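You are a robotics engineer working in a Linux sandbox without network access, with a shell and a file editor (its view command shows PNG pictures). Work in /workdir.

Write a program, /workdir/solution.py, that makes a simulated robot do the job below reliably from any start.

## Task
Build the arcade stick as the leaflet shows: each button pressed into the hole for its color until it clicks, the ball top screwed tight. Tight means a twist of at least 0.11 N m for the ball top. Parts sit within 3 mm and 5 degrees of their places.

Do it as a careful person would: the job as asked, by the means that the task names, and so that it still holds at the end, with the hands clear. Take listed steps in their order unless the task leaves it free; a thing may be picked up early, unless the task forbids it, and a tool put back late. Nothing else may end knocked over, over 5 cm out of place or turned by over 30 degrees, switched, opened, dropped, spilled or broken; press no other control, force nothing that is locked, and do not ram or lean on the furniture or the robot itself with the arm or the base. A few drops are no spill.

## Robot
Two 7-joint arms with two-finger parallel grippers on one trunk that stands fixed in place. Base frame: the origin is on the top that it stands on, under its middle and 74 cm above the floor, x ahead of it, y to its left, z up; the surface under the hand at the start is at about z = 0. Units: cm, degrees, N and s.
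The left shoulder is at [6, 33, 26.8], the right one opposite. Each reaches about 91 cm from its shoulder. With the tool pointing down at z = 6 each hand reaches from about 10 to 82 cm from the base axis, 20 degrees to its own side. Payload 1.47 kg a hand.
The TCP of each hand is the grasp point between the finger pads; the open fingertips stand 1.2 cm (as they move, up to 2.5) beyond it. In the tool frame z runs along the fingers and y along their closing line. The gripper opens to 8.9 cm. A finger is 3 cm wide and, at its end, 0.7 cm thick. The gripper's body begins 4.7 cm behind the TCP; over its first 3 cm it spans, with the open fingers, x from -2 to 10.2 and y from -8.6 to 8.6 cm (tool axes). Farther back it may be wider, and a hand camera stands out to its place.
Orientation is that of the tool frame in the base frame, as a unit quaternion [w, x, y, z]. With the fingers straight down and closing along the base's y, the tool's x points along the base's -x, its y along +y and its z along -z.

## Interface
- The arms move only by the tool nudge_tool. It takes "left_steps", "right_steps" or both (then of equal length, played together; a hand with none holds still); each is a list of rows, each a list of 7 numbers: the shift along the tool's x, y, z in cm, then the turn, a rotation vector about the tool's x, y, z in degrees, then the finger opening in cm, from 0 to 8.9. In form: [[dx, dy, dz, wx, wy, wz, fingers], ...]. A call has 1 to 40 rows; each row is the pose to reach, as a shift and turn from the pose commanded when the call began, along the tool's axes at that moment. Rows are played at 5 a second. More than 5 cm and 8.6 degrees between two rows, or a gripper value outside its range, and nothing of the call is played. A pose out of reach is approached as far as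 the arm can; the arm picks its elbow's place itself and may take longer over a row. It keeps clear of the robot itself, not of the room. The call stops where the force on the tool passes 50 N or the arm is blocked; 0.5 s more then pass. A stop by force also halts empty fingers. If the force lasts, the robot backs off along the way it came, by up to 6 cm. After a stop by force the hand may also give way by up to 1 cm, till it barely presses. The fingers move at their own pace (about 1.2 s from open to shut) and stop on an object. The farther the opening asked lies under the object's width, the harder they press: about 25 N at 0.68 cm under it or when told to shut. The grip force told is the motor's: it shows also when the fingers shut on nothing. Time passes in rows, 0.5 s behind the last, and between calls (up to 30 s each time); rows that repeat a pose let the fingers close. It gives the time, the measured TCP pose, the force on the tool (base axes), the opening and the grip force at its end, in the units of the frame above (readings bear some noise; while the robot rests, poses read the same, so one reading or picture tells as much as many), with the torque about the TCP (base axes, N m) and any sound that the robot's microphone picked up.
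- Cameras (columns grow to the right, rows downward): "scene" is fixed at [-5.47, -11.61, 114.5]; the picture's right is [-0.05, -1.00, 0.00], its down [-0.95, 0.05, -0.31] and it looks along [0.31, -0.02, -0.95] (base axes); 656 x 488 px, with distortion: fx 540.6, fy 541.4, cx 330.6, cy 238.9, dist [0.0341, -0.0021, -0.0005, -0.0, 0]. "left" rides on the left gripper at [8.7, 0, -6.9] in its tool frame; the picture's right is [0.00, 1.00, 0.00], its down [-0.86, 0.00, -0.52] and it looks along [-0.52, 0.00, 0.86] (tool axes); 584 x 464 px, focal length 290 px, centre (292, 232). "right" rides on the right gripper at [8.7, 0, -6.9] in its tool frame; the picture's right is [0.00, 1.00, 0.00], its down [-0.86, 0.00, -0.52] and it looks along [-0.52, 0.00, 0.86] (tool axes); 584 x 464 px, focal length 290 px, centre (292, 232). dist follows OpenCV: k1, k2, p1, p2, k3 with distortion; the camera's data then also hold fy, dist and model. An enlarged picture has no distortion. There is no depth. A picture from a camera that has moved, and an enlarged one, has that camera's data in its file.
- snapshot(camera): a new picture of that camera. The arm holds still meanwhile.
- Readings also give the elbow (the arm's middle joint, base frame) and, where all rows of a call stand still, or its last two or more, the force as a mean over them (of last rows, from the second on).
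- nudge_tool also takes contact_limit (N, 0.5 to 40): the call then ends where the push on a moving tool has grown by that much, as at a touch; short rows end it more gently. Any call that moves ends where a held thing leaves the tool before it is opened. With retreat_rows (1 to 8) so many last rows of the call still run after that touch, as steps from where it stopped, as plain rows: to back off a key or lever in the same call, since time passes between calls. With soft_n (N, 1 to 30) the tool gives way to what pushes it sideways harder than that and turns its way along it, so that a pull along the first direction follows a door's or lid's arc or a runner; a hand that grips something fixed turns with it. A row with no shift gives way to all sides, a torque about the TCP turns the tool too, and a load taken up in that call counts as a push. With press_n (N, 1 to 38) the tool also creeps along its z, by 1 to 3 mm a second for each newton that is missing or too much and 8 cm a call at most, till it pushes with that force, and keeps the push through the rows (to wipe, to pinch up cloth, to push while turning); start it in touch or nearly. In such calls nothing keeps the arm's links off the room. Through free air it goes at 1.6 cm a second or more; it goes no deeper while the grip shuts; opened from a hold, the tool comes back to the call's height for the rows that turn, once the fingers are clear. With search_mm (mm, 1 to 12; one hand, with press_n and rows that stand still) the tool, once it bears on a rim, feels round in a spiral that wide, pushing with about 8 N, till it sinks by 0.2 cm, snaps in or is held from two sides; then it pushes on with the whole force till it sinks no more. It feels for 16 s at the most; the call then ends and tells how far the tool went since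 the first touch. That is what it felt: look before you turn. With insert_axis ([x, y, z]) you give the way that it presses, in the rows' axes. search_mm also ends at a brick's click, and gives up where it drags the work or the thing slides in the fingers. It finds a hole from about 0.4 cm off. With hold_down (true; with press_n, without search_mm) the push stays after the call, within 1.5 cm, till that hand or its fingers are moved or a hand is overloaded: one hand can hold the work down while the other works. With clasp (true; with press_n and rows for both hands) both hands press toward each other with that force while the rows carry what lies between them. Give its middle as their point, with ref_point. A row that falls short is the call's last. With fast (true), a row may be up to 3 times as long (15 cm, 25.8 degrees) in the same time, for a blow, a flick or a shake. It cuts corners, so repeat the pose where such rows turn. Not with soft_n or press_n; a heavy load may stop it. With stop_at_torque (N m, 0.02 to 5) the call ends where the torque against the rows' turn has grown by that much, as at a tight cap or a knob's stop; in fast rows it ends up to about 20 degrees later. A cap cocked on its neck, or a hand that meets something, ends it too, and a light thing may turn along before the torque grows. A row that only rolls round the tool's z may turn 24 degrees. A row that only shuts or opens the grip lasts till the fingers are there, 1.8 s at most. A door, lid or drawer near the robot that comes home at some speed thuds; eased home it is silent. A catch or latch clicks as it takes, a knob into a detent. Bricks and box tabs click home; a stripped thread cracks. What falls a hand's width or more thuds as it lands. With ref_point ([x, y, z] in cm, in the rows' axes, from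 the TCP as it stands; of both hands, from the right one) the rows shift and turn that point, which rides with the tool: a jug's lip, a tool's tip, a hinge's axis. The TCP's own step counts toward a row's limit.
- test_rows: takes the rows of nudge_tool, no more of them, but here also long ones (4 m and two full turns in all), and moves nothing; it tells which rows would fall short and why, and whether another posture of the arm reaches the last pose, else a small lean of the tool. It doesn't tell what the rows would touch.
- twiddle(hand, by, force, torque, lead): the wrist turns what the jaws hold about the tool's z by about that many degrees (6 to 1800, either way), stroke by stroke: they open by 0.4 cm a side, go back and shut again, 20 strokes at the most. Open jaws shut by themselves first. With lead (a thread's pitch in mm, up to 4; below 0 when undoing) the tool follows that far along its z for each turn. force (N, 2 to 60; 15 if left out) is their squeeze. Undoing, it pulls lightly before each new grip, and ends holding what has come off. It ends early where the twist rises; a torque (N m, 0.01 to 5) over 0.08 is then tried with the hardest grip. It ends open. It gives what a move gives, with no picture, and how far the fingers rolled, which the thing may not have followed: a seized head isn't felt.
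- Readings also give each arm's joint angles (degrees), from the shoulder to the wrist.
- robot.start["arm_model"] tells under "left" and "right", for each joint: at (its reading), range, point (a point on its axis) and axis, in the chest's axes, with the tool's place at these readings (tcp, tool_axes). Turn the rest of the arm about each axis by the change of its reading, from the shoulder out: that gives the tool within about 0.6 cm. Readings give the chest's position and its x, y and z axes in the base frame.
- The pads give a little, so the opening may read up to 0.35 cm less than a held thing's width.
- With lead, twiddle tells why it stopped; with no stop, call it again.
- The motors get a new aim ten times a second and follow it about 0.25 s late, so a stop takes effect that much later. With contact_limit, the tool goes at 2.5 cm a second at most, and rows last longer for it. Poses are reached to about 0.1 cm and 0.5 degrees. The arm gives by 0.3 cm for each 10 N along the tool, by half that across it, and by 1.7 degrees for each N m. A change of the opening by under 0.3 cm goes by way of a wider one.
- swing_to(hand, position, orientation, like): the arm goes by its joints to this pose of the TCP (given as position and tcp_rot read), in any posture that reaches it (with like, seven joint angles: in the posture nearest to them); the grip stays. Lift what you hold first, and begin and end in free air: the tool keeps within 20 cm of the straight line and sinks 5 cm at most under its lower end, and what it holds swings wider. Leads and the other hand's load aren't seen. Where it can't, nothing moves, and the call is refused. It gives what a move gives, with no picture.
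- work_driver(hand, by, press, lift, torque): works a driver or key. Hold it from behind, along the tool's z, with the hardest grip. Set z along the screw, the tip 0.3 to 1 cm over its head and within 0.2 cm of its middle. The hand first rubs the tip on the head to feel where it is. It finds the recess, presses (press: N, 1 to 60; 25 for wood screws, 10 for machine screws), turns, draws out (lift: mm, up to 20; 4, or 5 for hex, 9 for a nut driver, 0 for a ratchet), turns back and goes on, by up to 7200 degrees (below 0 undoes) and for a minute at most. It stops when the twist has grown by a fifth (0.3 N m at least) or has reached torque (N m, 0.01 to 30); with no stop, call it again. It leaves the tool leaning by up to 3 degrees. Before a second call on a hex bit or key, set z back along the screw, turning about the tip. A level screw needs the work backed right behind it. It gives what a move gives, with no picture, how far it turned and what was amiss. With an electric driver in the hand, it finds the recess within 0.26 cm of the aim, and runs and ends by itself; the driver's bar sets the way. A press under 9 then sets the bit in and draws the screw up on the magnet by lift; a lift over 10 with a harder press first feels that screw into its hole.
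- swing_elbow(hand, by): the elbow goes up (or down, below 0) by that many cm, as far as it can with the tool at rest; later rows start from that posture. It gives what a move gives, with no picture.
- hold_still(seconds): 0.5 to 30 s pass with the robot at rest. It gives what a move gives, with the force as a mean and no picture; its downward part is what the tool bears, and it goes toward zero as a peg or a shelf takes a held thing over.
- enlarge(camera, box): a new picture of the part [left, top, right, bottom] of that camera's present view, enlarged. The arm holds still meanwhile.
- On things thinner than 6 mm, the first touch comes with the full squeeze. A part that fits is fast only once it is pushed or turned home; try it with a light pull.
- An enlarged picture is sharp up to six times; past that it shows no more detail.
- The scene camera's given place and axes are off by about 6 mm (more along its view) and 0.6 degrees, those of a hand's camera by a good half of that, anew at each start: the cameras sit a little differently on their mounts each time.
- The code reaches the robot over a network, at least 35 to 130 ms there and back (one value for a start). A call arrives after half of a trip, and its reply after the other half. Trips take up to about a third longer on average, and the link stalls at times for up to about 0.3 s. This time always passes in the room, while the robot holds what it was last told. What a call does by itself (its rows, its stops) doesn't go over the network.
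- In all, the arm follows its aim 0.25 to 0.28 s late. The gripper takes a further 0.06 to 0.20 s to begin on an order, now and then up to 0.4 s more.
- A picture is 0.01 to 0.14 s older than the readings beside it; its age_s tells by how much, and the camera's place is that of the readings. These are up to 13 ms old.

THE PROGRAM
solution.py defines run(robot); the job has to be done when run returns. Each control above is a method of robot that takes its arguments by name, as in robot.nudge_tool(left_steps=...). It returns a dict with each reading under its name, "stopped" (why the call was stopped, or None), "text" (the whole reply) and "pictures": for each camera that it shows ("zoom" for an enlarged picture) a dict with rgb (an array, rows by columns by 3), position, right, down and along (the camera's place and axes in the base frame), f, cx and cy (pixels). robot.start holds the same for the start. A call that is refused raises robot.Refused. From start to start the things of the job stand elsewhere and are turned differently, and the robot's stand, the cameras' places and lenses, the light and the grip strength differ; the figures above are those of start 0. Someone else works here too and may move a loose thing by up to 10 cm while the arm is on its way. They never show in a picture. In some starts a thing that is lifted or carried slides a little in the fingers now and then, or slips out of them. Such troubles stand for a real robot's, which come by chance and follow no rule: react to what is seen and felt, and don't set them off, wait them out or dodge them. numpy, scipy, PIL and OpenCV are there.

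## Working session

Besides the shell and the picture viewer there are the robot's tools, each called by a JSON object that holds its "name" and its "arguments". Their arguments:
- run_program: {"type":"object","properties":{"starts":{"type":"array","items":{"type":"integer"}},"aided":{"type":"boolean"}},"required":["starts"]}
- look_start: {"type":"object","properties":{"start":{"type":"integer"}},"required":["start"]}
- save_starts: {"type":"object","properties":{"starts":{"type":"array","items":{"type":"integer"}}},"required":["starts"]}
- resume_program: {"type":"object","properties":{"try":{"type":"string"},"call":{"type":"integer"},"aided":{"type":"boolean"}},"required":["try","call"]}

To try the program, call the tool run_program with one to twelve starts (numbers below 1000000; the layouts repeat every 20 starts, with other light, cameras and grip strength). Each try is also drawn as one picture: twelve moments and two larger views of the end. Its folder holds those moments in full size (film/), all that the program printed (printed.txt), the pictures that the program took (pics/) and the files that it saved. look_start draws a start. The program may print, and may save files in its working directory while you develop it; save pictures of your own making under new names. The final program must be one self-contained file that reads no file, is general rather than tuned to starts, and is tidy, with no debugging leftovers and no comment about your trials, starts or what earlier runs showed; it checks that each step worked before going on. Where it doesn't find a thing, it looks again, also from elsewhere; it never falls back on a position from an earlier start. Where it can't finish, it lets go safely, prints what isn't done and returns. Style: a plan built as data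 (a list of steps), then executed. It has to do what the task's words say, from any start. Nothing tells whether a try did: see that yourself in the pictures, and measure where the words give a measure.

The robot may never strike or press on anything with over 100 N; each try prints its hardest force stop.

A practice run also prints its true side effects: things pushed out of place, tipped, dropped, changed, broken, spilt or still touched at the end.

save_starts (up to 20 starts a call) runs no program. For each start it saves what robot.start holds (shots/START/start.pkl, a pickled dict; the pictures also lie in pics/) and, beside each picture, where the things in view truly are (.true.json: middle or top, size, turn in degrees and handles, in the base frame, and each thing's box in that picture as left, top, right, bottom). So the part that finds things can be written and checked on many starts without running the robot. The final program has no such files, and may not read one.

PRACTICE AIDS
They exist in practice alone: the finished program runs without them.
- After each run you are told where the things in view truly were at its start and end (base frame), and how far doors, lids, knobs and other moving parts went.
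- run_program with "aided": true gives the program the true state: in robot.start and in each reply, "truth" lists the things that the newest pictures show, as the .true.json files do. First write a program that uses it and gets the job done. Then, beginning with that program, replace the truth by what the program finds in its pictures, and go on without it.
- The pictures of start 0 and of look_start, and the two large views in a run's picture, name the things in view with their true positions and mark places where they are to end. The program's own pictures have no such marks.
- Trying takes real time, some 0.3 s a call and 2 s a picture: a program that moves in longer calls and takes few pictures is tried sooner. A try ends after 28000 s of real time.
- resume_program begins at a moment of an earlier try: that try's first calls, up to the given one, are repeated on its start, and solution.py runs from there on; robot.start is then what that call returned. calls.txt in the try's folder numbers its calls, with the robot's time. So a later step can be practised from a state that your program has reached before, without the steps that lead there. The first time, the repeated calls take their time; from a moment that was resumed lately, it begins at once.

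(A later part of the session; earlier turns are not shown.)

```bash
cd /workdir && cat src/j_job.py
```

```text
# ---------------------------------------------------------------- the job

# Camera place, yaw and lean for the left hand; the right hand takes their mirror images.
SURVEYS = [[((27, 14, 52), 180, 8), ((30, 46, 52), 90, 15), ((36, 27, 52), 0, 12), ((22, 4, 52), -60, 10)],
           [((22, 30, 50), 170, 0), ((42, 50, 50), 40, 10), ((48, 14, 50), -20, 10), ((18, 2, 48), -130, 5)]]
CASE_SIDES = (-120, 0, 120)
SEEN = 0.66             # the share of an outline that must lie on edges
SQUEEZE = 0.8           # how far under a part's width the fingers are told to go
BALL_TORQUE = 0.16      # N m
THREAD_PITCH = 1.0      # mm
THREAD_LENGTH = 0.6
ATTEMPTS = 12
TIME_LIMIT = 2700       # s


@dataclass(eq=False)
class Step:
    """One part to be fitted: where its foot enters, how deep it is led, and where its middle ends, on the case."""
    number: int             # of its picture in the leaflet
    text: str
    kind: Kind
    colour: str
    entry: np.ndarray
    depths: tuple
    seat: np.ndarray
    finish: Callable
    hole: int = None
    needs: "Step" = None

    def takes(self, part):
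        return (part.kind, part.colour) == (self.kind, self.colour)


class Job(Planner):
    """Sees the parts and fits them."""

    def __init__(self, robot):
        super().__init__(robot)
        self.rounds = 0
        self.vain_rounds = 0    # in a row, that did not show the case and the leaflet
        self.target = None      # the case as the hand that brings a part last saw it

    # ---- getting to know the table

    def survey(self, poses):
        views = []
        for hand in self.hands:
            self.park(hand.other)
            for place, yaw, lean in poses if hand.load is None else ():
                if self.travel(hand, self.posture(hand, place - tool_axes(yaw, lean) @ CAMERA_AT, yaw, lean)):
                    views.append(hand.look())
        return views

    def case_views(self, hands):
        """Close views of the case from three sides."""
        middle = self.room.case.out(UP * (PANEL + 3))
        return (self.take(self.sights(middle, hands, slant=20, side=side, distances=(15, 20))).hand.look()
                for side in CASE_SIDES)

    def get_ready(self):
        """Finds the kit, checks the cameras against the case, and gives the leaflet's colour for each hole.
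        It begins anew if a view shows that the case has moved meanwhile."""
        for hand in self.hands:
            hand.slide(np.r_[hand.position[:2], 42], step=4)
        for poses in SURVEYS * 2:
            views = self.survey(poses)
            for hand in self.hands:
                balance(hand.camera, [view.renewed() for view in views if view.camera is hand.camera])
            case, agreeing = calibrate(views, find_case([view.renewed() for view in views])[0])
            views = [view.renewed() for view in views]
            leaflet, share = find_leaflet(views)
            readings = [tuple(reading) for view in views for reading in [read_leaflet(view, leaflet)] if reading]
            note("survey", case.origin, len(agreeing), leaflet.origin, round(share, 2), len(readings))
            if len(agreeing) < 3 or share < 0.55 or not readings:
                continue
            self.room.case, self.room.leaflet = case, leaflet
            self.room.furnish(views)
            self.room.notice(views)
            close = itertools.chain.from_iterable(self.case_views({hand: 0}) for hand in self.hands[::-1])
            close = list(itertools.takewhile(lambda view: shows_case_at(view, case), close))
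            if len(close) == 2 * len(CASE_SIDES):
                self.room.case, agreeing = calibrate(views + close, case)
                note("ready", self.room.case.origin, len(agreeing), *[hand.camera.mount for hand in self.hands])
                return statistics.mode(readings)
        raise Trouble("the case or the leaflet is not to be seen")

    def look_round(self):
        """Looks the whole table over again, from other places than the last time."""
        self.rounds += 1
        views, known = self.survey(SURVEYS[self.rounds % len(SURVEYS)]), list(self.room.parts)
        case, share = find_case(views, bearing(self.room.case.axes[:, 0]) + np.arange(-44, 45, 2), self.filled())
        if share > 0.55:
            self.room.case = case
        leaflet, score = find_leaflet(views, self.room.leaflet)
        if score > 0.55:
            self.room.leaflet = leaflet
        self.vain_rounds = 0 if min(share, score) > 0.55 else self.vain_rounds + 1
        if self.vain_rounds > 2:
            raise Hopeless("the case or the leaflet is no longer to be seen")
        self.room.furnish(views)
        self.room.notice(views)
        self.room.notice(list(self.case_views({hand: 0 for hand in self.hands if hand.load is None})))
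        for part in self.room.parts:
            part.stray |= part not in known
        note("  round", case.origin, round(share, 2), round(score, 2), [(p.colour, p.frame.origin, p.trust) for p in self.room.parts if p not in known])

    def look(self, hand):
        view = hand.look()
        self.room.check(view)
        return view

    def filled(self):
        return [step.hole for step in self.room.fitted]

    def case_in(self, view):
        """The case as this view shows it."""
        buttons = [part for step, part in self.room.fitted.items() if step.hole is not None]
        bare = rigid(case_outline(self.filled()))

        def outline(view, frame):
            points, tangents = joined([bare(view, frame)] + [b.kind.outline(view, frame.carry(b.frame)) for b in buttons])
            above = frame.into(points)[:, 2] > PANEL - 0.1
            return points[above], tangents[above]

        case, share = fit_frame([view], outline, self.room.case, (0.5, 0.5, 0.05, 1e-3, 1e-3, 1), (8, 5, 3, 2.5, 2.5))
        note("  case", case.origin - self.room.case.origin, round(share, 2))
        if share < 0.5:
            raise Moved("the case is not where it was")
        if np.linalg.norm((case.origin - self.room.case.origin)[:2]) > 0.3:
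            self.room.case = Frame(case.origin * [1, 1, 0], case.axes)
        return case

    # ---- finding a part

    def examine(self, part, hands):
        """Takes a close look at a spot, from a new side after each doubt; tells whether a part is there."""
        hand = self.take(self.sights(part.frame.origin, hands, side=130 * part.doubts or None)).hand
        view = self.look(hand)
        part.kind, part.trust = None, min(part.trust, 0.5)
        self.room.notice([view])
        if part not in self.room.parts:
            note("  gone", part.colour, part.frame.origin)
            return False
        close = hand.look_closer(view, part.frame.origin, 3.2)
        kind, frame, share = recognise(close, KINDS[part.colour], part.frame.origin)
        colour = colour_of(shade_of(close, kind, frame), kind) if share > SEEN else None
        note("  examine", part.colour, part.frame.origin, kind and kind.name, colour, round(share, 2), frame=frame, view=close)
        if colour is None or any(np.linalg.norm(frame.origin - done.frame.origin) < 1 for done in self.room.fitted_parts()):
            part.doubts += 1
            return False
        part.kind, part.frame, part.colour, part.trust = kind, settled(kind, frame), colour, 3.0
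        self.room.parts = [other for other in self.room.parts
                           if other is part or np.linalg.norm(other.frame.origin - frame.origin) > kind.width / 2]
        return True

    def find_bore(self, ball, hands):
        """Looks round the ball top from low down. It stands upright if its bore shows from no side."""
        for slant, side in [(70, side) for side in (0, 90, 180, 270)] + [(10, None)]:
            hand = self.take(self.sights(ball.frame.origin, hands, slant=slant, side=side)).hand
            close = hand.look_closer(self.look(hand), ball.frame.origin, 3.0)
            frame, share = fit_part(close, BALL, ball.frame.origin, [unit(close.position - ball.frame.origin)], 0.6)
            axis, contrast = bore_of(close, frame.origin)
            note("  bore", round(angle(close.position - frame.origin, UP)), round(bearing(close.position - frame.origin)), round(share, 2), axis, round(contrast, 2), frame=frame, view=close)
            if share > SEEN and contrast > 0.27:
                ball.frame = Frame(ball.frame.origin, upright_to(axis))
                return

    def find(self, step, hands):
        """A loose part for this step, just seen from close by."""
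        def unlikeliness(part):
            misfit = 0 if part.kind else abs(part.width - max(step.kind.width - 0.1, 1.7)) + 0.3
            on_case, stray = part.frame.origin[2] > PANEL, part.stray and part.trust >= 2
            return misfit + 3 - part.trust + 2 * part.doubts + on_case - 2 * stray

        for round_ in range(3):
            if round_:
                self.look_round()
            tried = []
            while len(tried) < 8:
                likely = [part for part in self.room.parts if part.colour == step.colour
                          and part.kind in (None, step.kind) and tried.count(part) < 2 and part.doubts < 6]
                part = min(likely, key=unlikeliness, default=None)
                if part is None:
                    break
                tried.append(part)
                try:
                    if self.examine(part, hands) and step.takes(part):
                        return part
                except Unreachable:
                    part.doubts += 1
        raise Missing("none is to be found within reach")

    def look_again(self, hand, part):
        """How far the part is from where it was seen, as the hand above it sees it."""
        view, middle = self.look(hand), part.frame.origin
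        rim = circle(middle, unit(view.position - middle), 1.0, 8)[0]
        if view.shows(rim).mean() < 0.6 or self.room.hides(view.position, rim).mean() > 0.4:
            return np.zeros(3)
        close = hand.look_closer(view, middle, 3.0)
        frame, share = fit_part(close, part.kind, middle, [part.frame.axes[:, 2]], 0.6, (1, 1, 1, 5, 5, 5))
        note("  again", frame.origin - middle, round(share, 2), frame=frame, view=close)
        if share < SEEN - 0.1 or np.linalg.norm(frame.origin - middle) > 0.7:
            self.room.notice([view])
            raise Trouble("it has moved")
        return frame.origin - middle

    # ---- picking up and putting down

    def reach_for(self, part, hands):
        """Goes to where a grip on the part begins; if there is none, on a neighbour that is in the way."""
        def apart(other):
            return np.linalg.norm(other.frame.origin - part.frame.origin)

        neighbours = sorted((other for other in self.room.parts if other is not part and apart(other) < 9), key=apart)
        neighbours = (other for other in neighbours[:2] if self.examine(other, hands))
        for each in (candidate for other in itertools.chain([None], neighbours) for candidate in (part, other) if candidate):
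            with contextlib.suppress(Unreachable):
                return each, self.take(self.choices(grasp_options(each), hands, but=each), patience=25)
        part.doubts += 1
        raise Unreachable("no hand can get at it")

    def pick(self, part, hands):
        part, option = self.reach_for(part, hands)
        hand, kind = option.hand, part.kind
        self.shunned.append(option)
        shift = self.look_again(hand, part)
        goal = option.position + shift
        hand.settle(goal + option.back, option.axes)
        hand.slide(goal, step=0.45, contact_limit=5)
        note("  pick", hand.side, round(option.cost, 1), "lean", round(lean_to_stand(option.axes, UP)), hand.pose[0] - goal, hand.q)
        if np.linalg.norm(hand.position - goal) > 0.3:
            hand.slide(goal + option.back)
            raise Trouble("the fingers met something on their way to it")
        if hand.position[2] - fingertip(kind.width) > part.frame.origin[2] + kind.grip - 0.15 and angle(hand.axes[:, 2], -UP) < 2:
            hand.slide(goal - 0.6 * UP, step=0.1, contact_limit=2)
            hand.slide(hand.position + UP * (fingertip(kind.width) - fingertip(hand.gap)))
        hand.fingers(kind.width - SQUEEZE)
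        note("  grip", hand.gap, hand.pose[0] - goal)
        held = Frame(*hand.pose).hold(Frame(part.frame.origin + shift, part.frame.axes))
        held.origin[1] = 0
        if kind.reversible and held.axes[2, 2] > 0:
            held = Frame(held.origin, held.axes * [1, -1, -1])
        if hand.grips(kind):
            hand.load, hand.gripped = replace(part, frame=held), held
            if not hand.slide(goal + option.back, step=0.6, contact_limit=8):
                self.room.parts.remove(part)
                self.shunned.pop()
                return hand
        hand.load = None
        hand.fingers(option.gap)
        hand.slide(goal + option.back)
        raise Trouble("the fingers could not lift it")

    def load_in(self, hand, view):
        """Measures how the part sits in the fingers: as gripped but for a slide up or down, unless it clearly shows otherwise."""
        load, tool = hand.load, Frame(*hand.pose)
        middle, axis = tool.out(hand.gripped.origin), tool.axes @ hand.gripped.axes[:, 2]
        close = hand.look_closer(view, middle, 3.0).renewed(blind=np.zeros((0, 4)))
        middles = middle + np.arange(-1.0, 0.55, 0.1)[:, None] * UP
        axes = [turn(tool.axes[:, 1] * pitch) @ axis for pitch in ([0] if load.kind.sphere else range(-60, 61, 4))]
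        slid = fit_part(close, load.kind, middles, [axis], 0.1, (0.1, 0.1, 0.1, 1, 1.5, 1), tool.axes)
        turned = fit_part(close, load.kind, middles[::5], axes, 1.2, (1, 0.3, 1, 2, 10, 2), tool.axes)
        frame, share = turned if turned[1] > slid[1] + 0.06 else slid
        note("  load", tool.hold(frame).origin - hand.gripped.origin, round(lean_to_stand(tool.axes, frame.axes[:, 2]), 1),
             round(slid[1], 2), round(turned[1], 2), hand.gap, frame=frame, view=close)
        if share > SEEN - 0.15:
            load.frame = tool.hold(frame)

    def pose_for(self, hand, foot, tilt=0.0):
        """The tool's pose, near the present one, that holds the part's lowest point at the foot."""
        load = hand.load
        axis = load.frame.axes[:, 2]
        if load.kind.reversible and (hand.axes @ axis)[2] < 0:
            axis = -axis
        axes = righted(hand.axes, axis, tilt)
        return foot + UP * load.kind.lowest(axes @ axis) - axes @ load.frame.origin, axes

    def let_go(self, hand):
        """Opens the fingers a little and draws them up; the part is a loose one again."""
        part, hand.load = replace(hand.held(), doubts=0, stray=True), None
        self.room.parts.append(part)
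        hand.fingers(part.kind.width + 0.9)
        hand.slide(hand.position + 4 * UP, step=1.0)

    def put_down(self, hand):
        """Stands the held part on a free place near the case, as upright as the hand can."""
        kind = hand.load.kind
        tilts = [(tilt / 8 + 20 * (tilt > kind.topples), tilt) for tilt in (0, 6, 12, 22, 45, 70, 95, 130)]
        options = place_options(hand.load, self.room.resting_places(self.room.case.origin), tilts, kind.width + 0.9, 3.0)
        option = self.take(self.choices(options, {hand: 0}))
        foot = option.position + option.axes @ hand.load.frame.origin
        foot[2], tilt = self.room.floor(foot), angle(option.axes @ hand.load.frame.axes[:, 2], UP)
        view = hand.look()
        self.load_in(hand, view)
        self.room.notice([view])
        position, axes = self.pose_for(hand, foot, min(tilt, 180 - tilt) if kind.reversible else tilt)
        if np.linalg.norm(rotvec(axes @ option.axes.T)) > 8:
            raise Trouble("it has turned in the fingers")
        if any(np.linalg.norm(part.frame.origin - foot) < 4 for part in self.room.parts):
            raise Trouble("the place to put it down is taken")
        hand.settle(position + 1.5 * UP, axes)
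        for limit in (2.5, 6):
            hand.slide(position - 0.3 * UP, step=0.12, contact_limit=limit)
            note("  down", foot, round(tilt), "lean", round(lean_to_stand(axes, UP)), hand.pose[0] - position, hand.force, hand.side, hand.q)
            if hand.pose[0][2] < position[2] + 0.3:
                break
        if hand.pose[0][2] > position[2] + 1.1:
            self.shunned.append(option)
            hand.slide(position + option.back)
            raise Trouble("something is in the way of putting it down")
        self.let_go(hand)

    # ---- fitting

    def fitting_options(self, step, load):
        case, rise = self.room.case, 4.2 if step.hole is not None else 2.5
        options = []
        for rank, depth in enumerate(step.depths):
            feet = [(rank, case.out(step.entry) - depth * UP)]
            options += place_options(load, feet, [(0, 0)], load.kind.width + 0.9, rise + depth)
        for option in options:
            option.cost += np.linalg.norm(case.into(option.position + option.axes @ CAMERA_AT)[:2] - (0, -3)) / 8
        return options

    def handicaps(self, step):
        """For each hand, the cost of having to hand the part over."""
        load = Part(step.colour, Frame(UP * (fingertip(step.kind.width) - step.kind.bites[0] + step.kind.grip),
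                                       tool_axes(0)), step.kind.width, step.kind)
        options = self.fitting_options(step, load)
        best = {hand: next(self.choices(options, {hand: 0}), None) for hand in self.hands}
        return {hand: min(option.cost / 3, 6) if option else 8 for hand, option in best.items()}

    def line_up(self, hand, step, planned, offset):
        """Brings the held part by sight to just over its place; gives the tool's position when its foot enters."""
        for _ in range(4):
            view = self.look(hand)
            self.target = self.case_in(view)
            self.load_in(hand, view)
            position, axes = self.pose_for(hand, self.target.out(step.entry + offset))
            if np.linalg.norm(rotvec(axes @ planned.axes.T)) > 10 or np.linalg.norm(position - planned.origin) > 0.7:
                raise Trouble("it has shifted in the fingers")
            hover = position + (1.0 if step.hole is not None else 0.6) * UP
            lined_up = np.linalg.norm(hover - hand.pose[0]) < 0.3 and np.linalg.norm(rotvec(axes @ hand.axes.T)) < 3
            hand.settle(hover, axes)
            if lined_up:
                break
        return position

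    def lead_in(self, hand, step, option):
        """Lowers the held part into its hole or over the shaft; if it catches, again a little to each side."""
        depth = step.entry[2] + step.kind.foot - (option.position + option.axes @ hand.load.frame.origin)[2]
        for attempt, offset in enumerate([0 * UP, 0 * UP, *circle(0, UP, 0.12, 4)[0]]):
            position = self.line_up(hand, step, Frame(option.position + depth * UP, option.axes), offset)
            hover = hand.position
            stopped = hand.slide(position - depth * UP, step=0.12, contact_limit=4)
            reached = position[2] - hand.pose[0][2]
            note("  lead", round(depth, 2), round(reached, 2), bool(stopped), hand.pose[0] - position, hand.q)
            if reached > (depth - 0.25 if attempt < 3 else min(depth - 0.25, 0.55)):
                return
            hand.slide(hover)
        self.shunned.append(option)
        raise Trouble("it does not go in")

    def rise_of(self, step, hand):
        """How far above its seat the part is seen to sit; None if it is not seen straight on its place."""
        seat = self.room.case.out(step.seat)
        for side in (None, 60, 240):
            hand = self.take(self.sights(seat + UP, {hand: 0, hand.other: 3}, radius=0.3, slant=45, side=side)).hand
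            view = hand.look()
            seat = self.case_in(view).out(step.seat)
            close = hand.look_closer(view, seat + UP, 3.5)
            frame, share = max((fit_frame([close], self.showing(step.kind), Frame(seat + rise * UP, np.eye(3)),
                                          (0.04, 0.04, 1, 1, 1, 1e-3), np.array([0.12, 0.08, 0.08]) * close.scale(seat))
                                for rise in np.arange(0, 4, 0.1)), key=lambda fit: fit[1])
            note("  seat", frame.origin - seat, round(share, 2), frame=frame, view=close)
            if share > SEEN - 0.1 and colour_of(shade_of(close, step.kind, frame), step.kind) == step.colour:
                return frame.origin[2] - seat[2]
        return None

    @staticmethod
    def showing(kind):
        """The outline of a part, without what is sunk in the case."""
        def outline(view, frame):
            points, tangents = kind.outline(view, frame)
            return points[points[:, 2] > PANEL - 0.05], tangents[points[:, 2] > PANEL - 0.05]
        return outline

    def come_over(self, hand, position, gap, rise):
        """Brings a hand, this one if it can, fingers down to a little above a position on the case."""
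        options = [Option(angle(heading(yaw), hand.axes[:, 0]) / 30, position, tool_axes(yaw), gap, rise * UP) for yaw in YAWS]
        return self.take(self.choices(options, {hand: 0, hand.other: 3}, but=self.room.part_at(position))).hand

    def press_home(self, hand, step):
        """Presses a button that stands in its hole till it clicks."""
        seated = self.target.out(step.seat) + UP * (step.kind.profile[-1][0] + fingertip(0))
        hand = self.come_over(hand, seated, 0.0, 2.4)
        for push, limit in ((0.4, 20), (0.8, 35)):
            hand.slide(seated - push * UP, step=0.25, contact_limit=limit)
            proud = hand.pose[0][2] - seated[2]
            note("  press", round(proud, 2), hand.force[2], [each.clicked for each in self.hands])
            hand.slide(seated + 2.4 * UP)
            if proud > 0.7:
                raise Trouble("it sits askew on its hole")
            if abs(proud) < 0.2 and any(each.clicked for each in self.hands):
                return
        rise = self.rise_of(step, hand)
        if rise is None or rise > 0.1:
            raise Trouble("it did not click home")

    def see_down(self, hand, step):
        """Checks that a part has slid down the shaft."""
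        rise = self.rise_of(step, hand)
        if rise is None or rise > 0.2:
            raise Trouble("it did not slide down the shaft")

    def screw_on(self, hand, step):
        """Turns the ball top that stands on the shaft till it is tight; one that jams on its way is undone a turn."""
        rise, tight = THREAD_LENGTH, False
        for _ in range(3):
            grip = self.target.out(step.seat) + UP * (rise + fingertip(BALL.width) - BALL.bites[0])
            hand = self.come_over(hand, grip, BALL.width + 1.2, 3.5)
            if hand.slide(grip, step=0.3, contact_limit=4):
                hand.slide(grip + 3.5 * UP)
                continue
            if tight:
                hand.twiddle(-360, -THREAD_PITCH)
            stopped = next(filter(None, (hand.twiddle(1080, THREAD_PITCH, torque=BALL_TORQUE) for _ in range(4))), "")
            hand.slide(grip + 3.5 * UP)
            rise, tight = self.rise_of(step, hand), "torque asked" in stopped
            if rise is None:
                break
            if tight and rise < 0.2:
                return
        raise Trouble("it did not come down tight")

    def fit(self, step):
        """One attempt at a step; tells whether it is done or the part was only put down for a better grip."""
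        hand = next((hand for hand in self.hands if hand.load), None)
        if hand is None:
            hands = self.handicaps(step)
            part = self.find(step, hands)
            if part.kind is BALL:
                self.find_bore(part, hands)
            hand = self.pick(part, hands)
        ready = step.takes(hand.load) and angle(hand.load.frame.axes[:, 2], -UP) < STRAIGHT
        try:
            option = self.take(self.choices(self.fitting_options(step, hand.load) if ready else [], {hand: 0}))
        except Unreachable:
            self.put_down(hand)
            return False
        for each in self.hands:
            each.clicked = False
        try:
            self.lead_in(hand, step, option)
            self.let_go(hand)
        except Slipped:
            hand.slide(option.position + option.back)
            if self.rise_of(step, hand) is None:
                raise
        try:
            step.finish(self, hand, step)
        except Moved:
            self.look_round()
            self.target = self.room.case
            step.finish(self, hand, step)
        self.room.fit(step, Part(step.colour, Frame(step.seat, np.eye(3)), step.kind.width, step.kind))
        return True

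    def carry_out(self, step):
        self.shunned.clear()
        for part in filter(step.takes, self.room.parts):
            part.doubts = 0
        reason, changed = "it could not be brought into a grip that fits it", False
        for _ in range(ATTEMPTS):
            if self.hands[0].time > TIME_LIMIT:
                raise Hopeless("too much has gone wrong")
            try:
                if changed:
                    self.look_round()
                changed = False
                if self.fit(step):
                    return
            except (Missing, Hopeless):
                raise
            except Trouble as trouble:
                note("  !", trouble)
                reason, changed = str(trouble), isinstance(trouble, (Moved, Slipped))
        raise Trouble(reason)

    def empty_hands(self):
        for hand, _ in itertools.product(self.hands, range(4)):
            if hand.load:
                with contextlib.suppress(Trouble):
                    self.put_down(hand)

    def execute(self, plan):
        """Carries the steps out and gives the reasons for those left undone. One that fails gets a second turn
        before the leaflet's next picture, and a last one at the end."""
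        undone = {}
        turns = [step for _, steps in itertools.groupby(plan, lambda step: step.number) for step in list(steps) * 2]
        for step in turns + plan:
            if step.needs in undone:
                undone[step] = "the part under it is not on"
            elif step not in self.room.fitted:
                note(step.text)
                try:
                    self.carry_out(step)
                    undone.pop(step, None)
                except Trouble as trouble:
                    undone[step] = str(trouble)
                    self.empty_hands()
                    if isinstance(trouble, Hopeless):
                        return {step: undone.get(step, str(trouble)) for step in plan if step not in self.room.fitted}
        return undone


def settled(kind, frame):
    """A frame that is nearly upright, made quite so."""
    axis = frame.axes[:, 2]
    upright = angle(axis, UP) < 7 or (kind.reversible and angle(axis, -UP) < 7)
    return Frame(frame.origin, np.eye(3)) if upright else frame


def make_plan(colours):
    """The leaflet's steps: the buttons row by row, then washer, cover and ball top."""
    tip = np.r_[SHAFT[:2], SHAFT_TOP]
    buttons = [Step(2 + hole // 4, f"{colour} {hole_kind(hole).name} in hole {hole + 1}", hole_kind(hole), colour,
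                    HOLES[hole], (0.9, 0.7), HOLES[hole] - 0.6 * UP, Job.press_home, hole)
               for hole, colour in enumerate(colours)]
    washer = Step(5, "dust washer on the shaft", WASHER, "white", tip, (2.8, 1.5), SHAFT + 0.1 * UP, Job.see_down)
    cover = Step(6, "shaft cover on the shaft", COVER, "red", tip, (3.0, 2.0), SHAFT + 1.5 * UP, Job.see_down, needs=washer)
    ball = Step(7, "ball top screwed tight", BALL, "red", tip, (0.4,), SHAFT + 4.38 * UP, Job.screw_on, needs=cover)
    return [*buttons, washer, cover, ball]


def run(robot):
    job = Job(robot)
    try:
        plan = make_plan(job.get_ready())
    except Trouble as trouble:
        print(f"Nothing is done: {trouble}")
        return
    for step, reason in job.execute(plan).items():
        print(f"Not done: {step.text}: {reason}")
    for hand in job.hands:
        with contextlib.suppress(Trouble):
            job.park(hand)
```

```bash
cd /workdir && cat src/a_head.py src/c_robot.py src/g_parts.py
```

```text
"""Builds the arcade stick as its leaflet shows. Units: cm, degrees, N, s."""
import contextlib
import heapq
import itertools
import statistics
from dataclasses import dataclass, field, replace
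from functools import cached_property, lru_cache
from typing import Callable

import cv2
import numpy as np
from scipy import ndimage
from scipy.spatial.transform import Rotation

UP = np.array([0.0, 0.0, 1.0])
SIDES = ("left", "right")


class Trouble(Exception):
    """A step did not work out; the text says how."""


class Moved(Trouble):
    """The case or the leaflet has left its place."""


class Slipped(Trouble):
    """A part has left the fingers."""


class Unreachable(Trouble):
    """Neither hand can take a pose that would serve."""


class Missing(Trouble):
    """A part is nowhere to be seen."""


class Hopeless(Trouble):
    """To go on would do more harm than good."""


# ---------------------------------------------------------------- geometry

def unit(v):
    v = np.asarray(v, float)
    return v / np.maximum(np.linalg.norm(v, axis=-1, keepdims=True), 1e-9)


def turn(rotvec):
    return Rotation.from_rotvec(rotvec, degrees=True).as_matrix()


def rotvec(matrix):
    return Rotation.from_matrix(matrix).as_rotvec(degrees=True)


def angle(a, b):
    return float(np.degrees(np.arccos(np.clip(unit(a) @ unit(b), -1, 1))))


def bearing(v):
    return float(np.degrees(np.arctan2(v[1], v[0])))


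def heading(yaw):
    return np.array([np.cos(np.radians(yaw)), np.sin(np.radians(yaw)), 0.0])


def tool_axes(yaw, lean=0.0):
    """Fingers down with the camera towards yaw; a positive lean lifts the camera's side."""
    return turn(UP * yaw) @ turn([0, -lean, 0]) @ np.diag([1.0, -1.0, -1.0])


def across(axis):
    """Two directions square to an axis and to each other."""
    first = unit(np.cross(axis, UP if abs(axis[2]) < 0.9 else [0, 1, 0]))
    return first, np.cross(axis, first)


def circle(centre, axis, radius, count):
    """Points of a circle, and its tangents there."""
    (first, second), phase = across(axis), np.arange(count)[:, None] * 2 * np.pi / count
    outward = np.cos(phase) * first + np.sin(phase) * second
    return centre + radius * outward, np.cross(axis, outward)


def chain(a, b, radius, spacing=1.0):
    """Balls (x, y, z, radius) along a line."""
    count = int(np.ceil(np.linalg.norm(np.subtract(b, a)) / (spacing * radius))) + 1
    return np.c_[np.linspace(a, b, count), np.full(count, radius)]



# ---------------------------------------------------------------- pictures and hands

@dataclass
class Camera:
    """How a hand's camera differs from its data: a shift and turn on its mount, and a colour cast."""
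    mount: np.ndarray = field(default_factory=lambda: np.zeros(6))
    cast: np.ndarray = field(default_factory=lambda: np.zeros(3))


class View:
    """A picture with its camera's place; `blind` is the robot as balls."""

    def __init__(self, picture, camera, blind):
        given = Rotation.from_matrix(np.column_stack([picture[k] for k in ("right", "down", "along")])).as_matrix()
        self.picture, self.camera, self.blind, mount = picture, camera, blind, camera.mount
        self.position, self.axes = picture["position"] + given @ mount[:3], given @ turn(mount[3:])
        self.f, self.centre = picture["f"], np.array([picture["cx"], picture["cy"]]) - 0.5
        self.size = np.array(picture["rgb"].shape[1::-1])

    def renewed(self, blind=None):
        return View(self.picture, self.camera, self.blind if blind is None else blind)

    def project(self, points):
        local = (np.asarray(points) - self.position) @ self.axes
        return self.centre + self.f * local[..., :2] / np.maximum(local[..., 2:], 0.1)

    def ray(self, pixels):
        flat = (np.asarray(pixels, float) - self.centre) / self.f
        return unit(np.concatenate([flat, np.ones(flat.shape[:-1] + (1,))], -1) @ self.axes.T)

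    def on_level(self, pixels, z):
        ray = self.ray(pixels)
        return self.position + ray * (z - self.position[2]) / np.minimum(ray[..., 2:], -0.05)

    def scale(self, point):
        """Pixels per cm at this point."""
        return self.f / max((point - self.position) @ self.axes[:, 2], 1.0)

    def inside(self, pixels, margin=0):
        return ((pixels >= margin) & (pixels <= self.size - 1 - margin)).all(-1)

    def shows(self, points, margin=0):
        """Which points lie in the picture and not behind the robot."""
        pixels = self.project(points)
        return self.inside(pixels, margin) & (self.pick(self.open_view, pixels) > 0)

    def pick(self, image, pixels):
        cell = np.clip(np.rint(pixels), 0, self.size - 1).astype(int)
        return image[cell[..., 1], cell[..., 0]]

    @cached_property
    def open_view(self):
        mask = np.ones(self.size[::-1], np.uint8)
        for *centre, radius in self.blind * [1, 1, 1, 1.1] + [0, 0, 0, 0.2]:
            towards, far = unit(centre - self.position), np.linalg.norm(centre - self.position)
            if far > radius and towards @ self.axes[:, 2] > 0.2:
                rim = self.project(circle(centre, towards, radius * far / np.sqrt(far ** 2 - radius ** 2), 16)[0])
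                cv2.fillConvexPoly(mask, np.clip(rim, -9999, 9999).astype(np.int32), 0)
        return mask

    @cached_property
    def light(self):
        return (self.picture["rgb"].astype(np.float32) / 255) ** 2.2

    @cached_property
    def logs(self):
        smooth = cv2.GaussianBlur(self.picture["rgb"].astype(np.float32), (0, 0), 0.8)
        return np.log(smooth + 10) - self.camera.cast.astype(np.float32)

    @cached_property
    def colours(self):
        return colour_map(self.logs)

    def share(self, colour):
        return (self.colours == COLOURS.index(colour)).astype(np.float32)


class Hand:
    """One arm with its gripper and camera."""

    def __init__(self, robot, side):
        self.robot, self.side, self.arm = robot, side, Arm(robot.start, side)
        self.other, self.camera, self.clicked = None, Camera(), False
        self.load, self.gripped = None, None    # the part in the fingers, and its frame in the tool's when they shut
        self.read(robot.start)
        self.position, self.axes = self.pose
        self.asked = min(self.gap, FULL_OPEN)

    def read(self, reply):
        w, *xyz = reply[f"{self.side}_tcp_rot"]
        self.pose = np.array(reply[f"{self.side}_position"]), Rotation.from_quat([*xyz, w]).as_matrix()
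        self.q, self.gap = np.array(reply[f"{self.side}_joint angles"]), reply[f"{self.side}_finger_gap"]
        self.force, self.time = np.array(reply[f"{self.side}_contact_force"]), reply["time"]

    def call(self, control, **arguments):
        reply = getattr(self.robot, control)(**arguments)
        self.read(reply)
        self.other.read(reply)
        self.clicked |= any(sound in str(reply.get("heard")) for sound in ("snap", "click"))
        if reply["stopped"] or control != "nudge_tool" or "press_n" in arguments:
            self.position, self.axes = self.pose
        if self.load and not self.grips(self.load.kind):
            self.load = None
            raise Slipped("it slipped out of the fingers")
        return reply

    def grips(self, kind):
        return abs(self.gap - kind.width) < 0.45 and self.gap > self.asked + 0.25

    def shape(self, q=None):
        """The whole arm as balls."""
        q = (self.q if q is None else q)[None]
        return np.vstack([self.arm.body(q)[0], placed(hand_balls(round(self.gap, 1)), *self.arm.poses(q))[0]])

    def rows(self, position, axes, step):
        shift, twist = (position - self.position) @ self.axes, rotvec(self.axes.T @ axes)
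        count = int(np.clip(np.ceil(max(np.linalg.norm(shift) / step, np.linalg.norm(twist) / 6)), 1, 38))
        return [[*(shift * k / count).tolist(), *(twist * k / count).tolist(), float(self.asked)]
                for k in range(1, count + 1)]

    def can_slide(self, position):
        rows = self.rows(position, self.axes, 1.5)
        return "fall short" not in self.robot.test_rows(**{f"{self.side}_steps": rows})["text"]

    def slide(self, position, step=1.5, axes=None, **options):
        """Moves the tool along a straight line; gives why it stopped early, or None."""
        axes = self.axes if axes is None else axes
        rows = self.rows(position, axes, step)
        self.position, self.axes = np.array(position), axes
        return self.call("nudge_tool", **{f"{self.side}_steps": rows + rows[-1:]}, **options)["stopped"]

    def fingers(self, gap):
        self.asked = float(np.clip(gap, 0, FULL_OPEN))
        self.slide(self.position)

    def twiddle(self, by, lead, **options):
        """Turns what is between the fingers; gives why it stopped early, or None."""
        reply = self.call("twiddle", hand=self.side, by=by, force=15, lead=lead, **options)
        note("  twiddle", reply["stopped"], self.pose[0], reply.get("fingers rolled"), reply.get("heard"), self.gap)
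        self.asked = self.gap
        return reply["stopped"]

    def swing(self, q):
        """Goes to a posture by the joints; tells whether the robot found a way."""
        position, axes = (a[0] for a in self.arm.poses(q[None]))
        *xyz, w = Rotation.from_matrix(axes).as_quat().tolist()
        try:
            stopped = self.call("swing_to", hand=self.side, position=position.tolist(), orientation=[w, *xyz],
                                like=q.tolist())["stopped"]
        except self.robot.Refused:
            return False
        if stopped:
            raise Trouble(f"the {self.side} arm was stopped: {stopped}")
        self.position, self.axes = position, axes
        return True

    def settle(self, position, axes):
        """A small, exact move."""
        q, good = self.arm.solve(position[None], axes[None], self.q[None])
        if not (good[0] and self.swing(q[0])):
            self.slide(position, axes=axes)

    def held(self):
        """The part in the fingers, in the base frame."""
        return replace(self.load, frame=Frame(*self.pose).carry(self.load.frame))

    def look(self):
        held = [np.r_[self.held().frame.origin, 2.0]] if self.load else []
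        blind = np.vstack([self.shape(), self.other.shape(), TRUNK + [0, 0, 0, 0.5], *held])
        return View(self.robot.snapshot(camera=self.side)["pictures"][self.side], self.camera, blind)

    def look_closer(self, view, point, radius):
        """An enlarged picture of a ball of this radius around a point of the present view."""
        half = min(max(radius * view.scale(point) / view.size[1], 1 / 12), 0.5) * view.size
        middle = np.clip(view.project(point) + 0.5, half, view.size - half)
        box = np.rint(np.r_[middle - half, middle + half]).astype(int).tolist()
        nearer = np.linalg.norm(view.blind[:, :3] - view.position, axis=1) < np.linalg.norm(point - view.position)
        return View(self.robot.enlarge(camera=self.side, box=box)["pictures"]["zoom"], self.camera, view.blind[nearer])


# ---------------------------------------------------------------- the loose parts

@dataclass(frozen=True)
class Kind:
    """A round part. Heights count from its middle, along its axis."""
    name: str
    profile: tuple          # (height, radius) of its corners, from the foot up
    bores: tuple            # (height, radius) of the mouths of its bore
    grip: float             # the height at which the pads bear
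    bites: tuple            # how far the fingertips may reach past that, the best first
    topples: float = 22     # the tilt from which it still drops onto its foot
    steepest: float = 180   # the most that it is sought to lean
    reversible: bool = False
    sphere: float = 0.0     # the radius of a ball, whose profile is only its foot

    @cached_property
    def foot(self):
        return -self.profile[0][0]

    @cached_property
    def width(self):
        return 2 * max(self.sphere, *(radius for _, radius in self.profile))

    @cached_property
    def drums(self):
        """(from, to, radius) of cylinders that enclose it."""
        steps = [(a[0], b[0], max(a[1], b[1])) for a, b in zip(self.profile, self.profile[1:]) if b[0] > a[0]]
        runs = [list(run) for _, run in itertools.groupby(steps, key=lambda step: step[2])]
        return [(run[0][0], *run[-1][1:]) for run in runs] or [(-self.foot, self.sphere, self.sphere)]

    @cached_property
    def rims(self):
        return joined([circle(height * UP, UP, radius, int(20 + 18 * radius))
                       for height, radius in self.profile + self.bores if radius])

    def contains(self, points):
        z, r = points[..., 2], np.hypot(points[..., 0], points[..., 1])
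        if self.sphere:
            return (np.hypot(z, r) < self.sphere - 0.01) & (z > 0.01 - self.foot)
        return r < np.interp(z, *zip(*self.profile), left=0, right=0) - 0.01

    def contour(self, eye):
        """Where the part's round sides turn away from an eye in its own frame."""
        if self.sphere:
            ratio = self.sphere / np.linalg.norm(eye)
            points, tangents = circle(eye * ratio ** 2, unit(eye), self.sphere * np.sqrt(1 - ratio ** 2), 72)
            return [(points[points[:, 2] > -self.foot], tangents[points[:, 2] > -self.foot])]
        lines = []
        for (low, radius), (high, upper), side in itertools.product(self.profile, self.profile, (-1, 1)):
            if radius == upper < np.hypot(*eye[:2]) and high > low + 0.25:
                foot = radius * heading(bearing(eye) + side * np.degrees(np.arccos(radius / np.hypot(*eye[:2]))))
                lines.append(polyline([foot + low * UP, foot + high * UP], 0.15))
        return lines

    def outline(self, view, frame):
        """The edges of the part that a view can see."""
        eye = frame.into(view.position)
        points, tangents = joined([self.rims] + self.contour(eye))
        rays = points[:, None] + unit(eye - points)[:, None] * np.geomspace(0.04, 3.5, 16)[:, None]
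        seen = ~self.contains(rays).any(1)
        return frame.out(points[seen]), tangents[seen] @ frame.axes.T

    def lowest(self, axis):
        """How far it reaches below its middle with this axis."""
        if self.sphere and axis[2] < self.foot / self.sphere:
            return self.sphere
        return max(radius * np.hypot(*axis[:2]) - height * axis[2] for height, radius in self.profile)


def button(name, body, plunger_top):
    flange, plunger = body + 0.205, body - 0.275
    return Kind(name, ((-1.4, body - 0.2), (-1.1, body), (0.6, body), (0.6, flange), (0.91, flange), (1.03, flange - 0.11),
                       (1.03, plunger), (plunger_top, plunger), (1.4, 0)), (), 0.76, (0.9, 0.6, 0.3, 0.0))


BIG, SMALL = button("big button", 1.467, 1.3), button("small button", 1.167, 1.27)
WASHER = Kind("dust washer", ((-0.1, 1.9), (0.1, 1.9)), ((-0.1, 0.5), (0.1, 0.5)), 0.0, (0.6, 0.3, -0.1), 22, 50, True)
COVER = Kind("shaft cover", ((-1.3, 0.695), (1.3, 0.695)), ((-1.3, 0.5), (1.3, 0.5)), 0.85, (1.25, 0.8, 0.4), 12, 90, True)
BALL = Kind("ball top", ((-1.6, 0.69),), ((-1.6, 0.33),), 0.0, (0.9, 0.55), 12, 0, sphere=1.745)
KINDS = {"teal": [BIG], "orange": [BIG], "yellow": [BIG], "purple": [BIG], "green": [SMALL],
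         "red": [SMALL, COVER, BALL], "white": [SMALL, WASHER]}


def hole_kind(hole):
    return SMALL if HOLE_RADII[hole] < SMALL.width / 2 else BIG


def upright_to(axis):
    return np.column_stack([*across(axis), axis])


def all_directions(count):
    z = np.linspace(1, -1, count)
    return np.array([np.sqrt(1 - h * h) * heading(137.508 * k) + h * UP for k, h in enumerate(z)])


RESTING_AXES = [UP, -UP] + [unit(heading(yaw) + 0.1 * UP) for yaw in range(0, 360, 4)]


def fit_part(view, kind, middles, axes, roam, slack=(1.5, 1.5, 1.5, 25, 25, 25), along=np.eye(3)):
    """The frame that fits best, starting from these axes and within roam (cm) of the middles; and its share of edges."""
    guesses, starts = [Frame(middle, upright_to(axis)) for middle in np.atleast_2d(middles) for axis in axes], []
    for _, frame in best_shifts(view, kind.outline, guesses, roam):
        if len(starts) < 4 and all(angle(frame.axes[:, 2], other.axes[:, 2]) > 15 for other in starts):
            starts.append(frame)
    slack = [*slack[:3], 1e-3, 1e-3, 1e-3] if kind.sphere else slack
    schedules = [np.maximum(np.array(reaches) * view.scale(starts[0].origin), 2.5)
                 for reaches in ((0.25, 0.18, 0.12, 0.08, 0.08), (0.1, 0.08, 0.08, 0.08))]
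    return max((fit_frame([view], kind.outline, frame, slack, reaches, along)
                for frame in starts for reaches in schedules), key=lambda fit: fit[1])


def shade_of(view, kind, frame):
    """The tint of a part in a view."""
    pixels = view.project(kind.outline(view, frame)[0])
    inner = (pixels + pixels.mean(0)) / 2
    return np.median(tint(view.pick(view.logs, np.vstack([inner, (pixels + inner) / 2]))), 0)


def recognise(view, kinds, middle):
    """The kind and frame of the part near this point, and the share of its outline that is seen."""
    fits = [(kind, *fit_part(view, kind, middle, [axis for axis in axes if angle(axis, UP) <= kind.steepest], 1.0))
            for kind in kinds for axes in (RESTING_AXES, all_directions(400))]
    fits = [(kind, frame, share) for kind, frame, share in fits
            if frame.origin[2] - kind.lowest(frame.axes[:, 2]) > -0.4 and np.linalg.norm(frame.origin - middle) < 3.5]
    return max(fits, key=lambda fit: fit[2], default=(None, None, 0.0))


def bore_of(view, centre):
    """The axis of the ball top whose bore shows darkest against the flat round it, and that contrast."""
    (height, radius), = BALL.bores
    axes = all_directions(20000)
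    axes = axes[(unit(view.position - centre - height * axes) * axes).sum(1) < -0.12]
    first = unit(np.cross(axes, view.position - centre))[:, None]
    phase = np.radians(np.arange(0, 360, 30))[:, None]
    outward = np.cos(phase) * first + np.sin(phase) * np.cross(axes[:, None], first)
    mouths = centre + np.multiply.outer(height + np.linspace(-0.04, 0.04, 5), axes)[:, :, None]
    inner, outer = (view.pick(view.logs[..., 0], view.project(mouths + share * radius * outward)) for share in (0.6, 1.5))
    contrast = np.percentile(outer - inner, 15, axis=-1).max(0)
    return unit(axes[contrast >= 0.8 * contrast.max()].sum(0)) if contrast.max() > 0 else UP, contrast.max()


@dataclass(eq=False)
class Part:
    """A loose part, or a spot of colour that may be one."""
    colour: str
    frame: Frame
    width: float
    kind: Kind = None
    trust: float = 1.0
    doubts: int = 0
    stray: bool = False     # it is not where it lay at first

    def drums(self):
        kind = self.kind
        if kind is None:
            return [(self.frame.origin, UP, self.width / 2 + 0.2, 2.0)]
        return [(self.frame.out(UP * (low + high) / 2), self.frame.axes[:, 2], radius, (high - low) / 2)
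                for low, high, radius in kind.drums]
```

```bash
cd /workdir && cat src/e_edges.py; cat dev/hooks.py; cat dev/sv.py; cat dev/sum.sh
```

```text
# ---------------------------------------------------------------- fitting outlines to pictures

CELL = 0.3
GRID = np.stack(np.meshgrid(np.arange(-6, 78, CELL), np.arange(-84, 84, CELL), indexing="ij"), -1)


@dataclass
class Frame:
    """The place and turn of a thing."""
    origin: np.ndarray
    axes: np.ndarray

    def out(self, points):
        return np.asarray(points) @ self.axes.T + self.origin

    def into(self, points):
        return (np.asarray(points) - self.origin) @ self.axes

    def carry(self, inner):
        return Frame(self.out(inner.origin), self.axes @ inner.axes)

    def hold(self, outer):
        return Frame(self.into(outer.origin), self.axes.T @ outer.axes)

    def moved(self, step):
        return Frame(self.origin + step[:3], turn(step[3:]) @ self.axes)

    def step_to(self, other):
        return np.r_[other.origin - self.origin, rotvec(other.axes @ self.axes.T)]


def polyline(corners, spacing):
    """Points along straight lines, and their tangents."""
    points, tangents = [], []
    for a, b in zip(np.array(corners, float), np.array(corners[1:], float)):
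        count = max(int(np.linalg.norm(b - a) / spacing), 1)
        points.append(a + (b - a) * (np.arange(count)[:, None] + 0.5) / count)
        tangents.append(np.tile(unit(b - a), (count, 1)))
    return np.vstack(points), np.vstack(tangents)


def rectangle(half_x, half_y, z, spacing):
    return polyline([(a * half_x, b * half_y, z) for a, b in ((1, 1), (-1, 1), (-1, -1), (1, -1), (1, 1))], spacing)


def joined(outlines):
    return tuple(np.vstack(part) for part in zip(*outlines))


def edge_field(logs, faint):
    """Edges as vectors of doubled direction, about 1 long where they are much stronger than faint."""
    gx, gy = (cv2.Sobel(logs, cv2.CV_32F, *order) / 8 for order in ((1, 0), (0, 1)))
    doubled = np.stack([(gx * gx - gy * gy).sum(-1), 2 * (gx * gy).sum(-1)], -1)
    return doubled / (np.linalg.norm(doubled, axis=-1, keepdims=True) + faint ** 2)


def doubled(normals):
    return np.stack([normals[..., 0] ** 2 - normals[..., 1] ** 2, 2 * normals[..., 0] * normals[..., 1]], -1)


def from_above(views, z, image_of, then=lambda flat: flat):
    """The mean of the views' images, laid on GRID at the height z."""
    total, count = 0.0, 0.0
    points = np.dstack([GRID, np.full(GRID.shape[:2], z)])
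    for view in views:
        flat = then(cv2.remap(image_of(view), view.project(points).astype(np.float32), None, cv2.INTER_LINEAR))
        seen = view.shows(points, 3)[..., None]
        total, count = total + flat.reshape(*GRID.shape[:2], -1) * seen, count + seen
    return (total / (count + 0.3)).astype(np.float32)


def best_places(layers, stencil, yaws, count):
    """Where a stencil fits maps of GRID best. stencil(axes) gives points and their weights on each layer."""
    best, best_yaw = np.full(GRID.shape[:2], -np.inf), np.zeros(GRID.shape[:2])
    for yaw in yaws:
        points, weights = stencil(turn(UP * yaw))
        cells = np.rint(points[:, :2] / CELL).astype(int)
        half = np.abs(cells).max()
        kernel = np.zeros((2 * half + 1, 2 * half + 1, layers.shape[2]), np.float32)
        np.add.at(kernel, tuple((cells + half).T), weights / len(points))
        score = sum(cv2.filter2D(layers[..., k], -1, kernel[..., k], borderType=cv2.BORDER_CONSTANT)
                    for k in range(layers.shape[2]))
        best_yaw[score > best] = yaw
        best = np.maximum(best, score)
    peaks = np.argwhere(best == ndimage.maximum_filter(best, int(8 / CELL)))
    peaks = sorted(map(tuple, peaks), key=lambda cell: -best[cell])[:count]
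    return [(Frame(np.r_[GRID[cell], 0], turn(UP * best_yaw[cell])), best[cell]) for cell in peaks]


def outline_places(views, outline, faint, yaws, count):
    """Where a level outline fits the edges in the views best."""
    points, tangents = outline
    layers = from_above(views, points[0, 2], lambda view: view.logs, lambda flat: edge_field(flat, faint))
    return best_places(cv2.GaussianBlur(layers, (0, 0), 0.7),
                       lambda axes: (points @ axes.T, doubled(tangents @ axes.T * [1, -1, 0])), yaws, count)


def edge_normals(view, points, tangents):
    pixels = view.project(points)
    return pixels, unit((view.project(points + 0.01 * tangents) - pixels)[:, ::-1] * [1, -1])


def best_shifts(view, outline_of, frames, roam):
    """Each frame, shifted across the view by up to roam (cm) to where its outline meets most edges, with its score."""
    scale = view.scale(frames[0].origin)
    shrink = min(18 / scale, 1.0)
    small = cv2.resize(view.logs, None, fx=shrink, fy=shrink, interpolation=cv2.INTER_AREA)
    pad = int(roam * scale * shrink) + 1
    edges = np.pad(cv2.GaussianBlur(edge_field(small, 0.05), (0, 0), 1.0), ((pad, pad), (pad, pad), (0, 0)))
    windows = np.lib.stride_tricks.sliding_window_view(edges, (2 * pad + 1, 2 * pad + 1), (0, 1))
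    found = []
    for frame in frames:
        pixels, normals = edge_normals(view, *outline_of(view, frame))
        inside = view.inside(pixels, 2 / shrink)
        columns, rows = np.rint((pixels[inside] + 0.5) * shrink - 0.5).astype(int).T
        score = np.tensordot(doubled(normals[inside]).astype(np.float32), windows[rows, columns], 2)
        row, column = np.unravel_index(score.argmax(), score.shape)
        shift = view.axes[:, :2] @ [column - pad, row - pad] / (shrink * scale)
        found.append((score.max() / (len(pixels) + 20), frame.moved(np.r_[shift, 0, 0, 0])))
    return sorted(found, key=lambda item: -item[0])


def edges_near(view, points, tangents, reach):
    """Seeks an edge within reach (pixels) of each point. Gives the points, their pixels per cm towards it,
    the edge's offset in pixels (nan if there is none)."""
    seen = view.shows(points, reach + 3)
    points, tangents = points[seen], tangents[seen]
    pixels, normals = edge_normals(view, points, tangents)
    steps = np.arange(-reach - 1.5, reach + 1.6, 0.5)
    probes = (pixels[:, None] + steps[:, None] * normals[:, None]).astype(np.float32)
    if not len(points):
        return points, points, np.zeros(0)
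    sideways = (normals[:, None, ::-1] * [1, -1]).astype(np.float32)
    profile = sum(cv2.remap(view.light, probes + k * sideways, None, cv2.INTER_CUBIC) for k in (-1, 0, 1)) / 3
    slope = 2 * ndimage.gaussian_filter1d(profile, 1.5, axis=1, order=1, mode="nearest")
    strength = np.linalg.norm(slope / (profile.mean(1, keepdims=True) + 0.01), axis=-1)[:, 2:-2]
    before, middle, after, steps = strength[:, :-2], strength[:, 1:-1], strength[:, 2:], steps[3:-3]
    peaks = np.sqrt(middle) * ((middle >= before) & (middle > after) & (middle > 0.04))
    best = np.arange(len(points)), (peaks * np.exp(-0.5 * (steps / (0.8 * reach)) ** 2)).argmax(1)
    fine = 0.25 * (before - after)[best] / np.minimum((before - 2 * middle + after)[best], -1e-9)
    gain = np.stack([((view.project(points + 0.01 * e) - pixels) * normals).sum(1) for e in np.eye(3)], 1) / 0.01
    return points, gain, np.where(peaks[best] > 0, steps[best[1]] + fine, np.nan)


def motion_rows(points, gain, pivot):
    """How the offsets of edges change with a shift, and a turn about the pivot."""
    return np.c_[gain, np.radians(np.cross(points - pivot, gain))]


def robust_step(rows, offsets, noise, slack, away):
    """The step that best explains the offsets, drawn back by `away` as firmly as the slack asks."""
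    rows, offsets = rows[np.isfinite(offsets)], offsets[np.isfinite(offsets)]
    step, firm = np.zeros(rows.shape[1]), 1 / np.asarray(slack, float) ** 2
    for widen in (4, 3, 2, 1.5, 1, 1):
        weight = 1 / ((widen * noise) ** 2 + (offsets - rows @ step) ** 2) / 9
        step = np.linalg.solve(rows.T * weight @ rows + np.diag(firm), rows.T * weight @ offsets - firm * away)
    return step


def fit_frame(views, outline_of, frame, slack, reaches, along=np.eye(3)):
    """Moves a frame till outline_of(view, frame) lies on edges; gives it and the share of points that do.
    The slack tells how far it may shift along, and turn about, each of the axes `along`."""
    prior, basis = frame, np.kron(np.eye(2), along)
    for reach in reaches:
        points, gain, offsets = (np.concatenate(part) for part in
                                 zip(*[edges_near(view, *outline_of(view, frame), reach) for view in views]))
        rows = motion_rows(points, gain, frame.origin) @ basis
        step = robust_step(rows, offsets, 0.15 * reach, slack, prior.step_to(frame) @ basis)
        frame = frame.moved(basis @ step)
    return frame, np.sum(np.abs(offsets - rows @ step) < 0.35 * reach) / max(len(offsets), 40)


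def rigid(outline):
    return lambda view, frame: (frame.out(outline[0]), outline[1] @ frame.axes.T)


# ---- DEV HOOKS
import pickle, time, traceback
np.set_printoptions(precision=2, suppress=True, linewidth=250)
DEV = dict(truth=[], t=0, n=0, log=open('log.txt', 'w'), calls=0, t0=time.time())
def note(*a, frame=None, view=None):
    extra = ''
    if frame is not None:
        T = [t for t in DEV['truth'] if 'centre' in t and 'board' not in t['name']]
        t = min(T, key=lambda t: np.linalg.norm(frame.origin - t['centre']), default=None)
        extra = f"tilt {angle(frame.axes[:, 2], UP):.0f}" + (f" ERR {frame.origin - t['centre']} {t['name']} T{t.get('tilt')}" if t else '')
    if view is not None:
        DEV['n'] += 1; extra += f" #{DEV['n']}"
        pickle.dump(dict(pic=view.picture, cam=view.camera.__dict__, blind=view.blind, truth=DEV['truth'], frame=frame and frame.__dict__, tag=a[0].strip(), a=[str(x) for x in a]), open(f"v{DEV['n']:03d}.pkl", 'wb'))
    print(f"{DEV['t']:.0f}/{DEV['calls']}", *a, extra, file=DEV['log'], flush=True)
class Spy:
    def __init__(s, r): s.r = r; s.start = r.start; s.Refused = r.Refused
    def __getattr__(s, name):
        def f(**k):
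            DEV['calls'] += 1
            try: r = getattr(s.r, name)(**k)
            except s.r.Refused as e: note('    refused', name, str(e)[:90]); raise
            DEV['t'] = r.get('time', DEV['t'])
            if name == 'snapshot': DEV['truth'] = r.get('truth', [])
            if name == 'test_rows' and 'fall short' in r['text']: note('    test', r['text'][:150])
            st = r.get('stopped')
            if st and 'contact_limit' not in k or r.get('heard'): note('    call', name, st, r.get('heard'))
            return r
        return f
_run = run
def run(robot):
    try: _run(Spy(robot))
    except Exception: note(traceback.format_exc()); print(traceback.format_exc()[-600:])
    note('END real', round(time.time() - DEV['t0']), 'cpu', round(time.process_time()))
# python3 dev/sv.py RUN COLS SCALE n1 n2 ... : saved views with the fitted outline
exec(open('dev/com.py').read())
def load(run,n):
    d=pickle.load(open(f'{run}/v{n:03d}.pkl','rb'))
    d['view']=View(d['pic'],Camera(**d['cam']),d['blind']); d['frame']=d['frame'] and Frame(**d['frame'])
    T=truth_parts(d['truth']); 
    d['t']=min(T,key=lambda t:np.linalg.norm(d['frame'].origin-t['centre']),default=None) if d['frame'] else None
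    return d
if __name__=='__main__':
    run=glob.glob(f'runs/{sys.argv[1]}*')[0]; ims=[]
    for n in sys.argv[4:]:
        raw=n.endswith('r'); d=load(run,int(n.rstrip('r'))); v=d['view']; im=v.picture['rgb'].copy()
        if not raw and d['t']: draw(im,v,tkind(d['t']['name']).outline(v,d['frame'])[0])
        cv2.putText(im,n,(5,25),0,0.9,(255,255,255),2); ims.append(im)
    mosaic(ims,int(sys.argv[2]),scale=float(sys.argv[3]))
#!/bin/sh
# sh dev/sum.sh RUNPREFIX : the unusual lines of each log
for d in runs/$1_*; do echo "== $d"; cat $d/printed.txt | grep -v '^$' | head -8; grep -E '!|gone|round|down|END|test|Error|call ' $d/log.txt | grep -v -E 'None snap|torque asked' | cut -c1-${2:-130}; done
```

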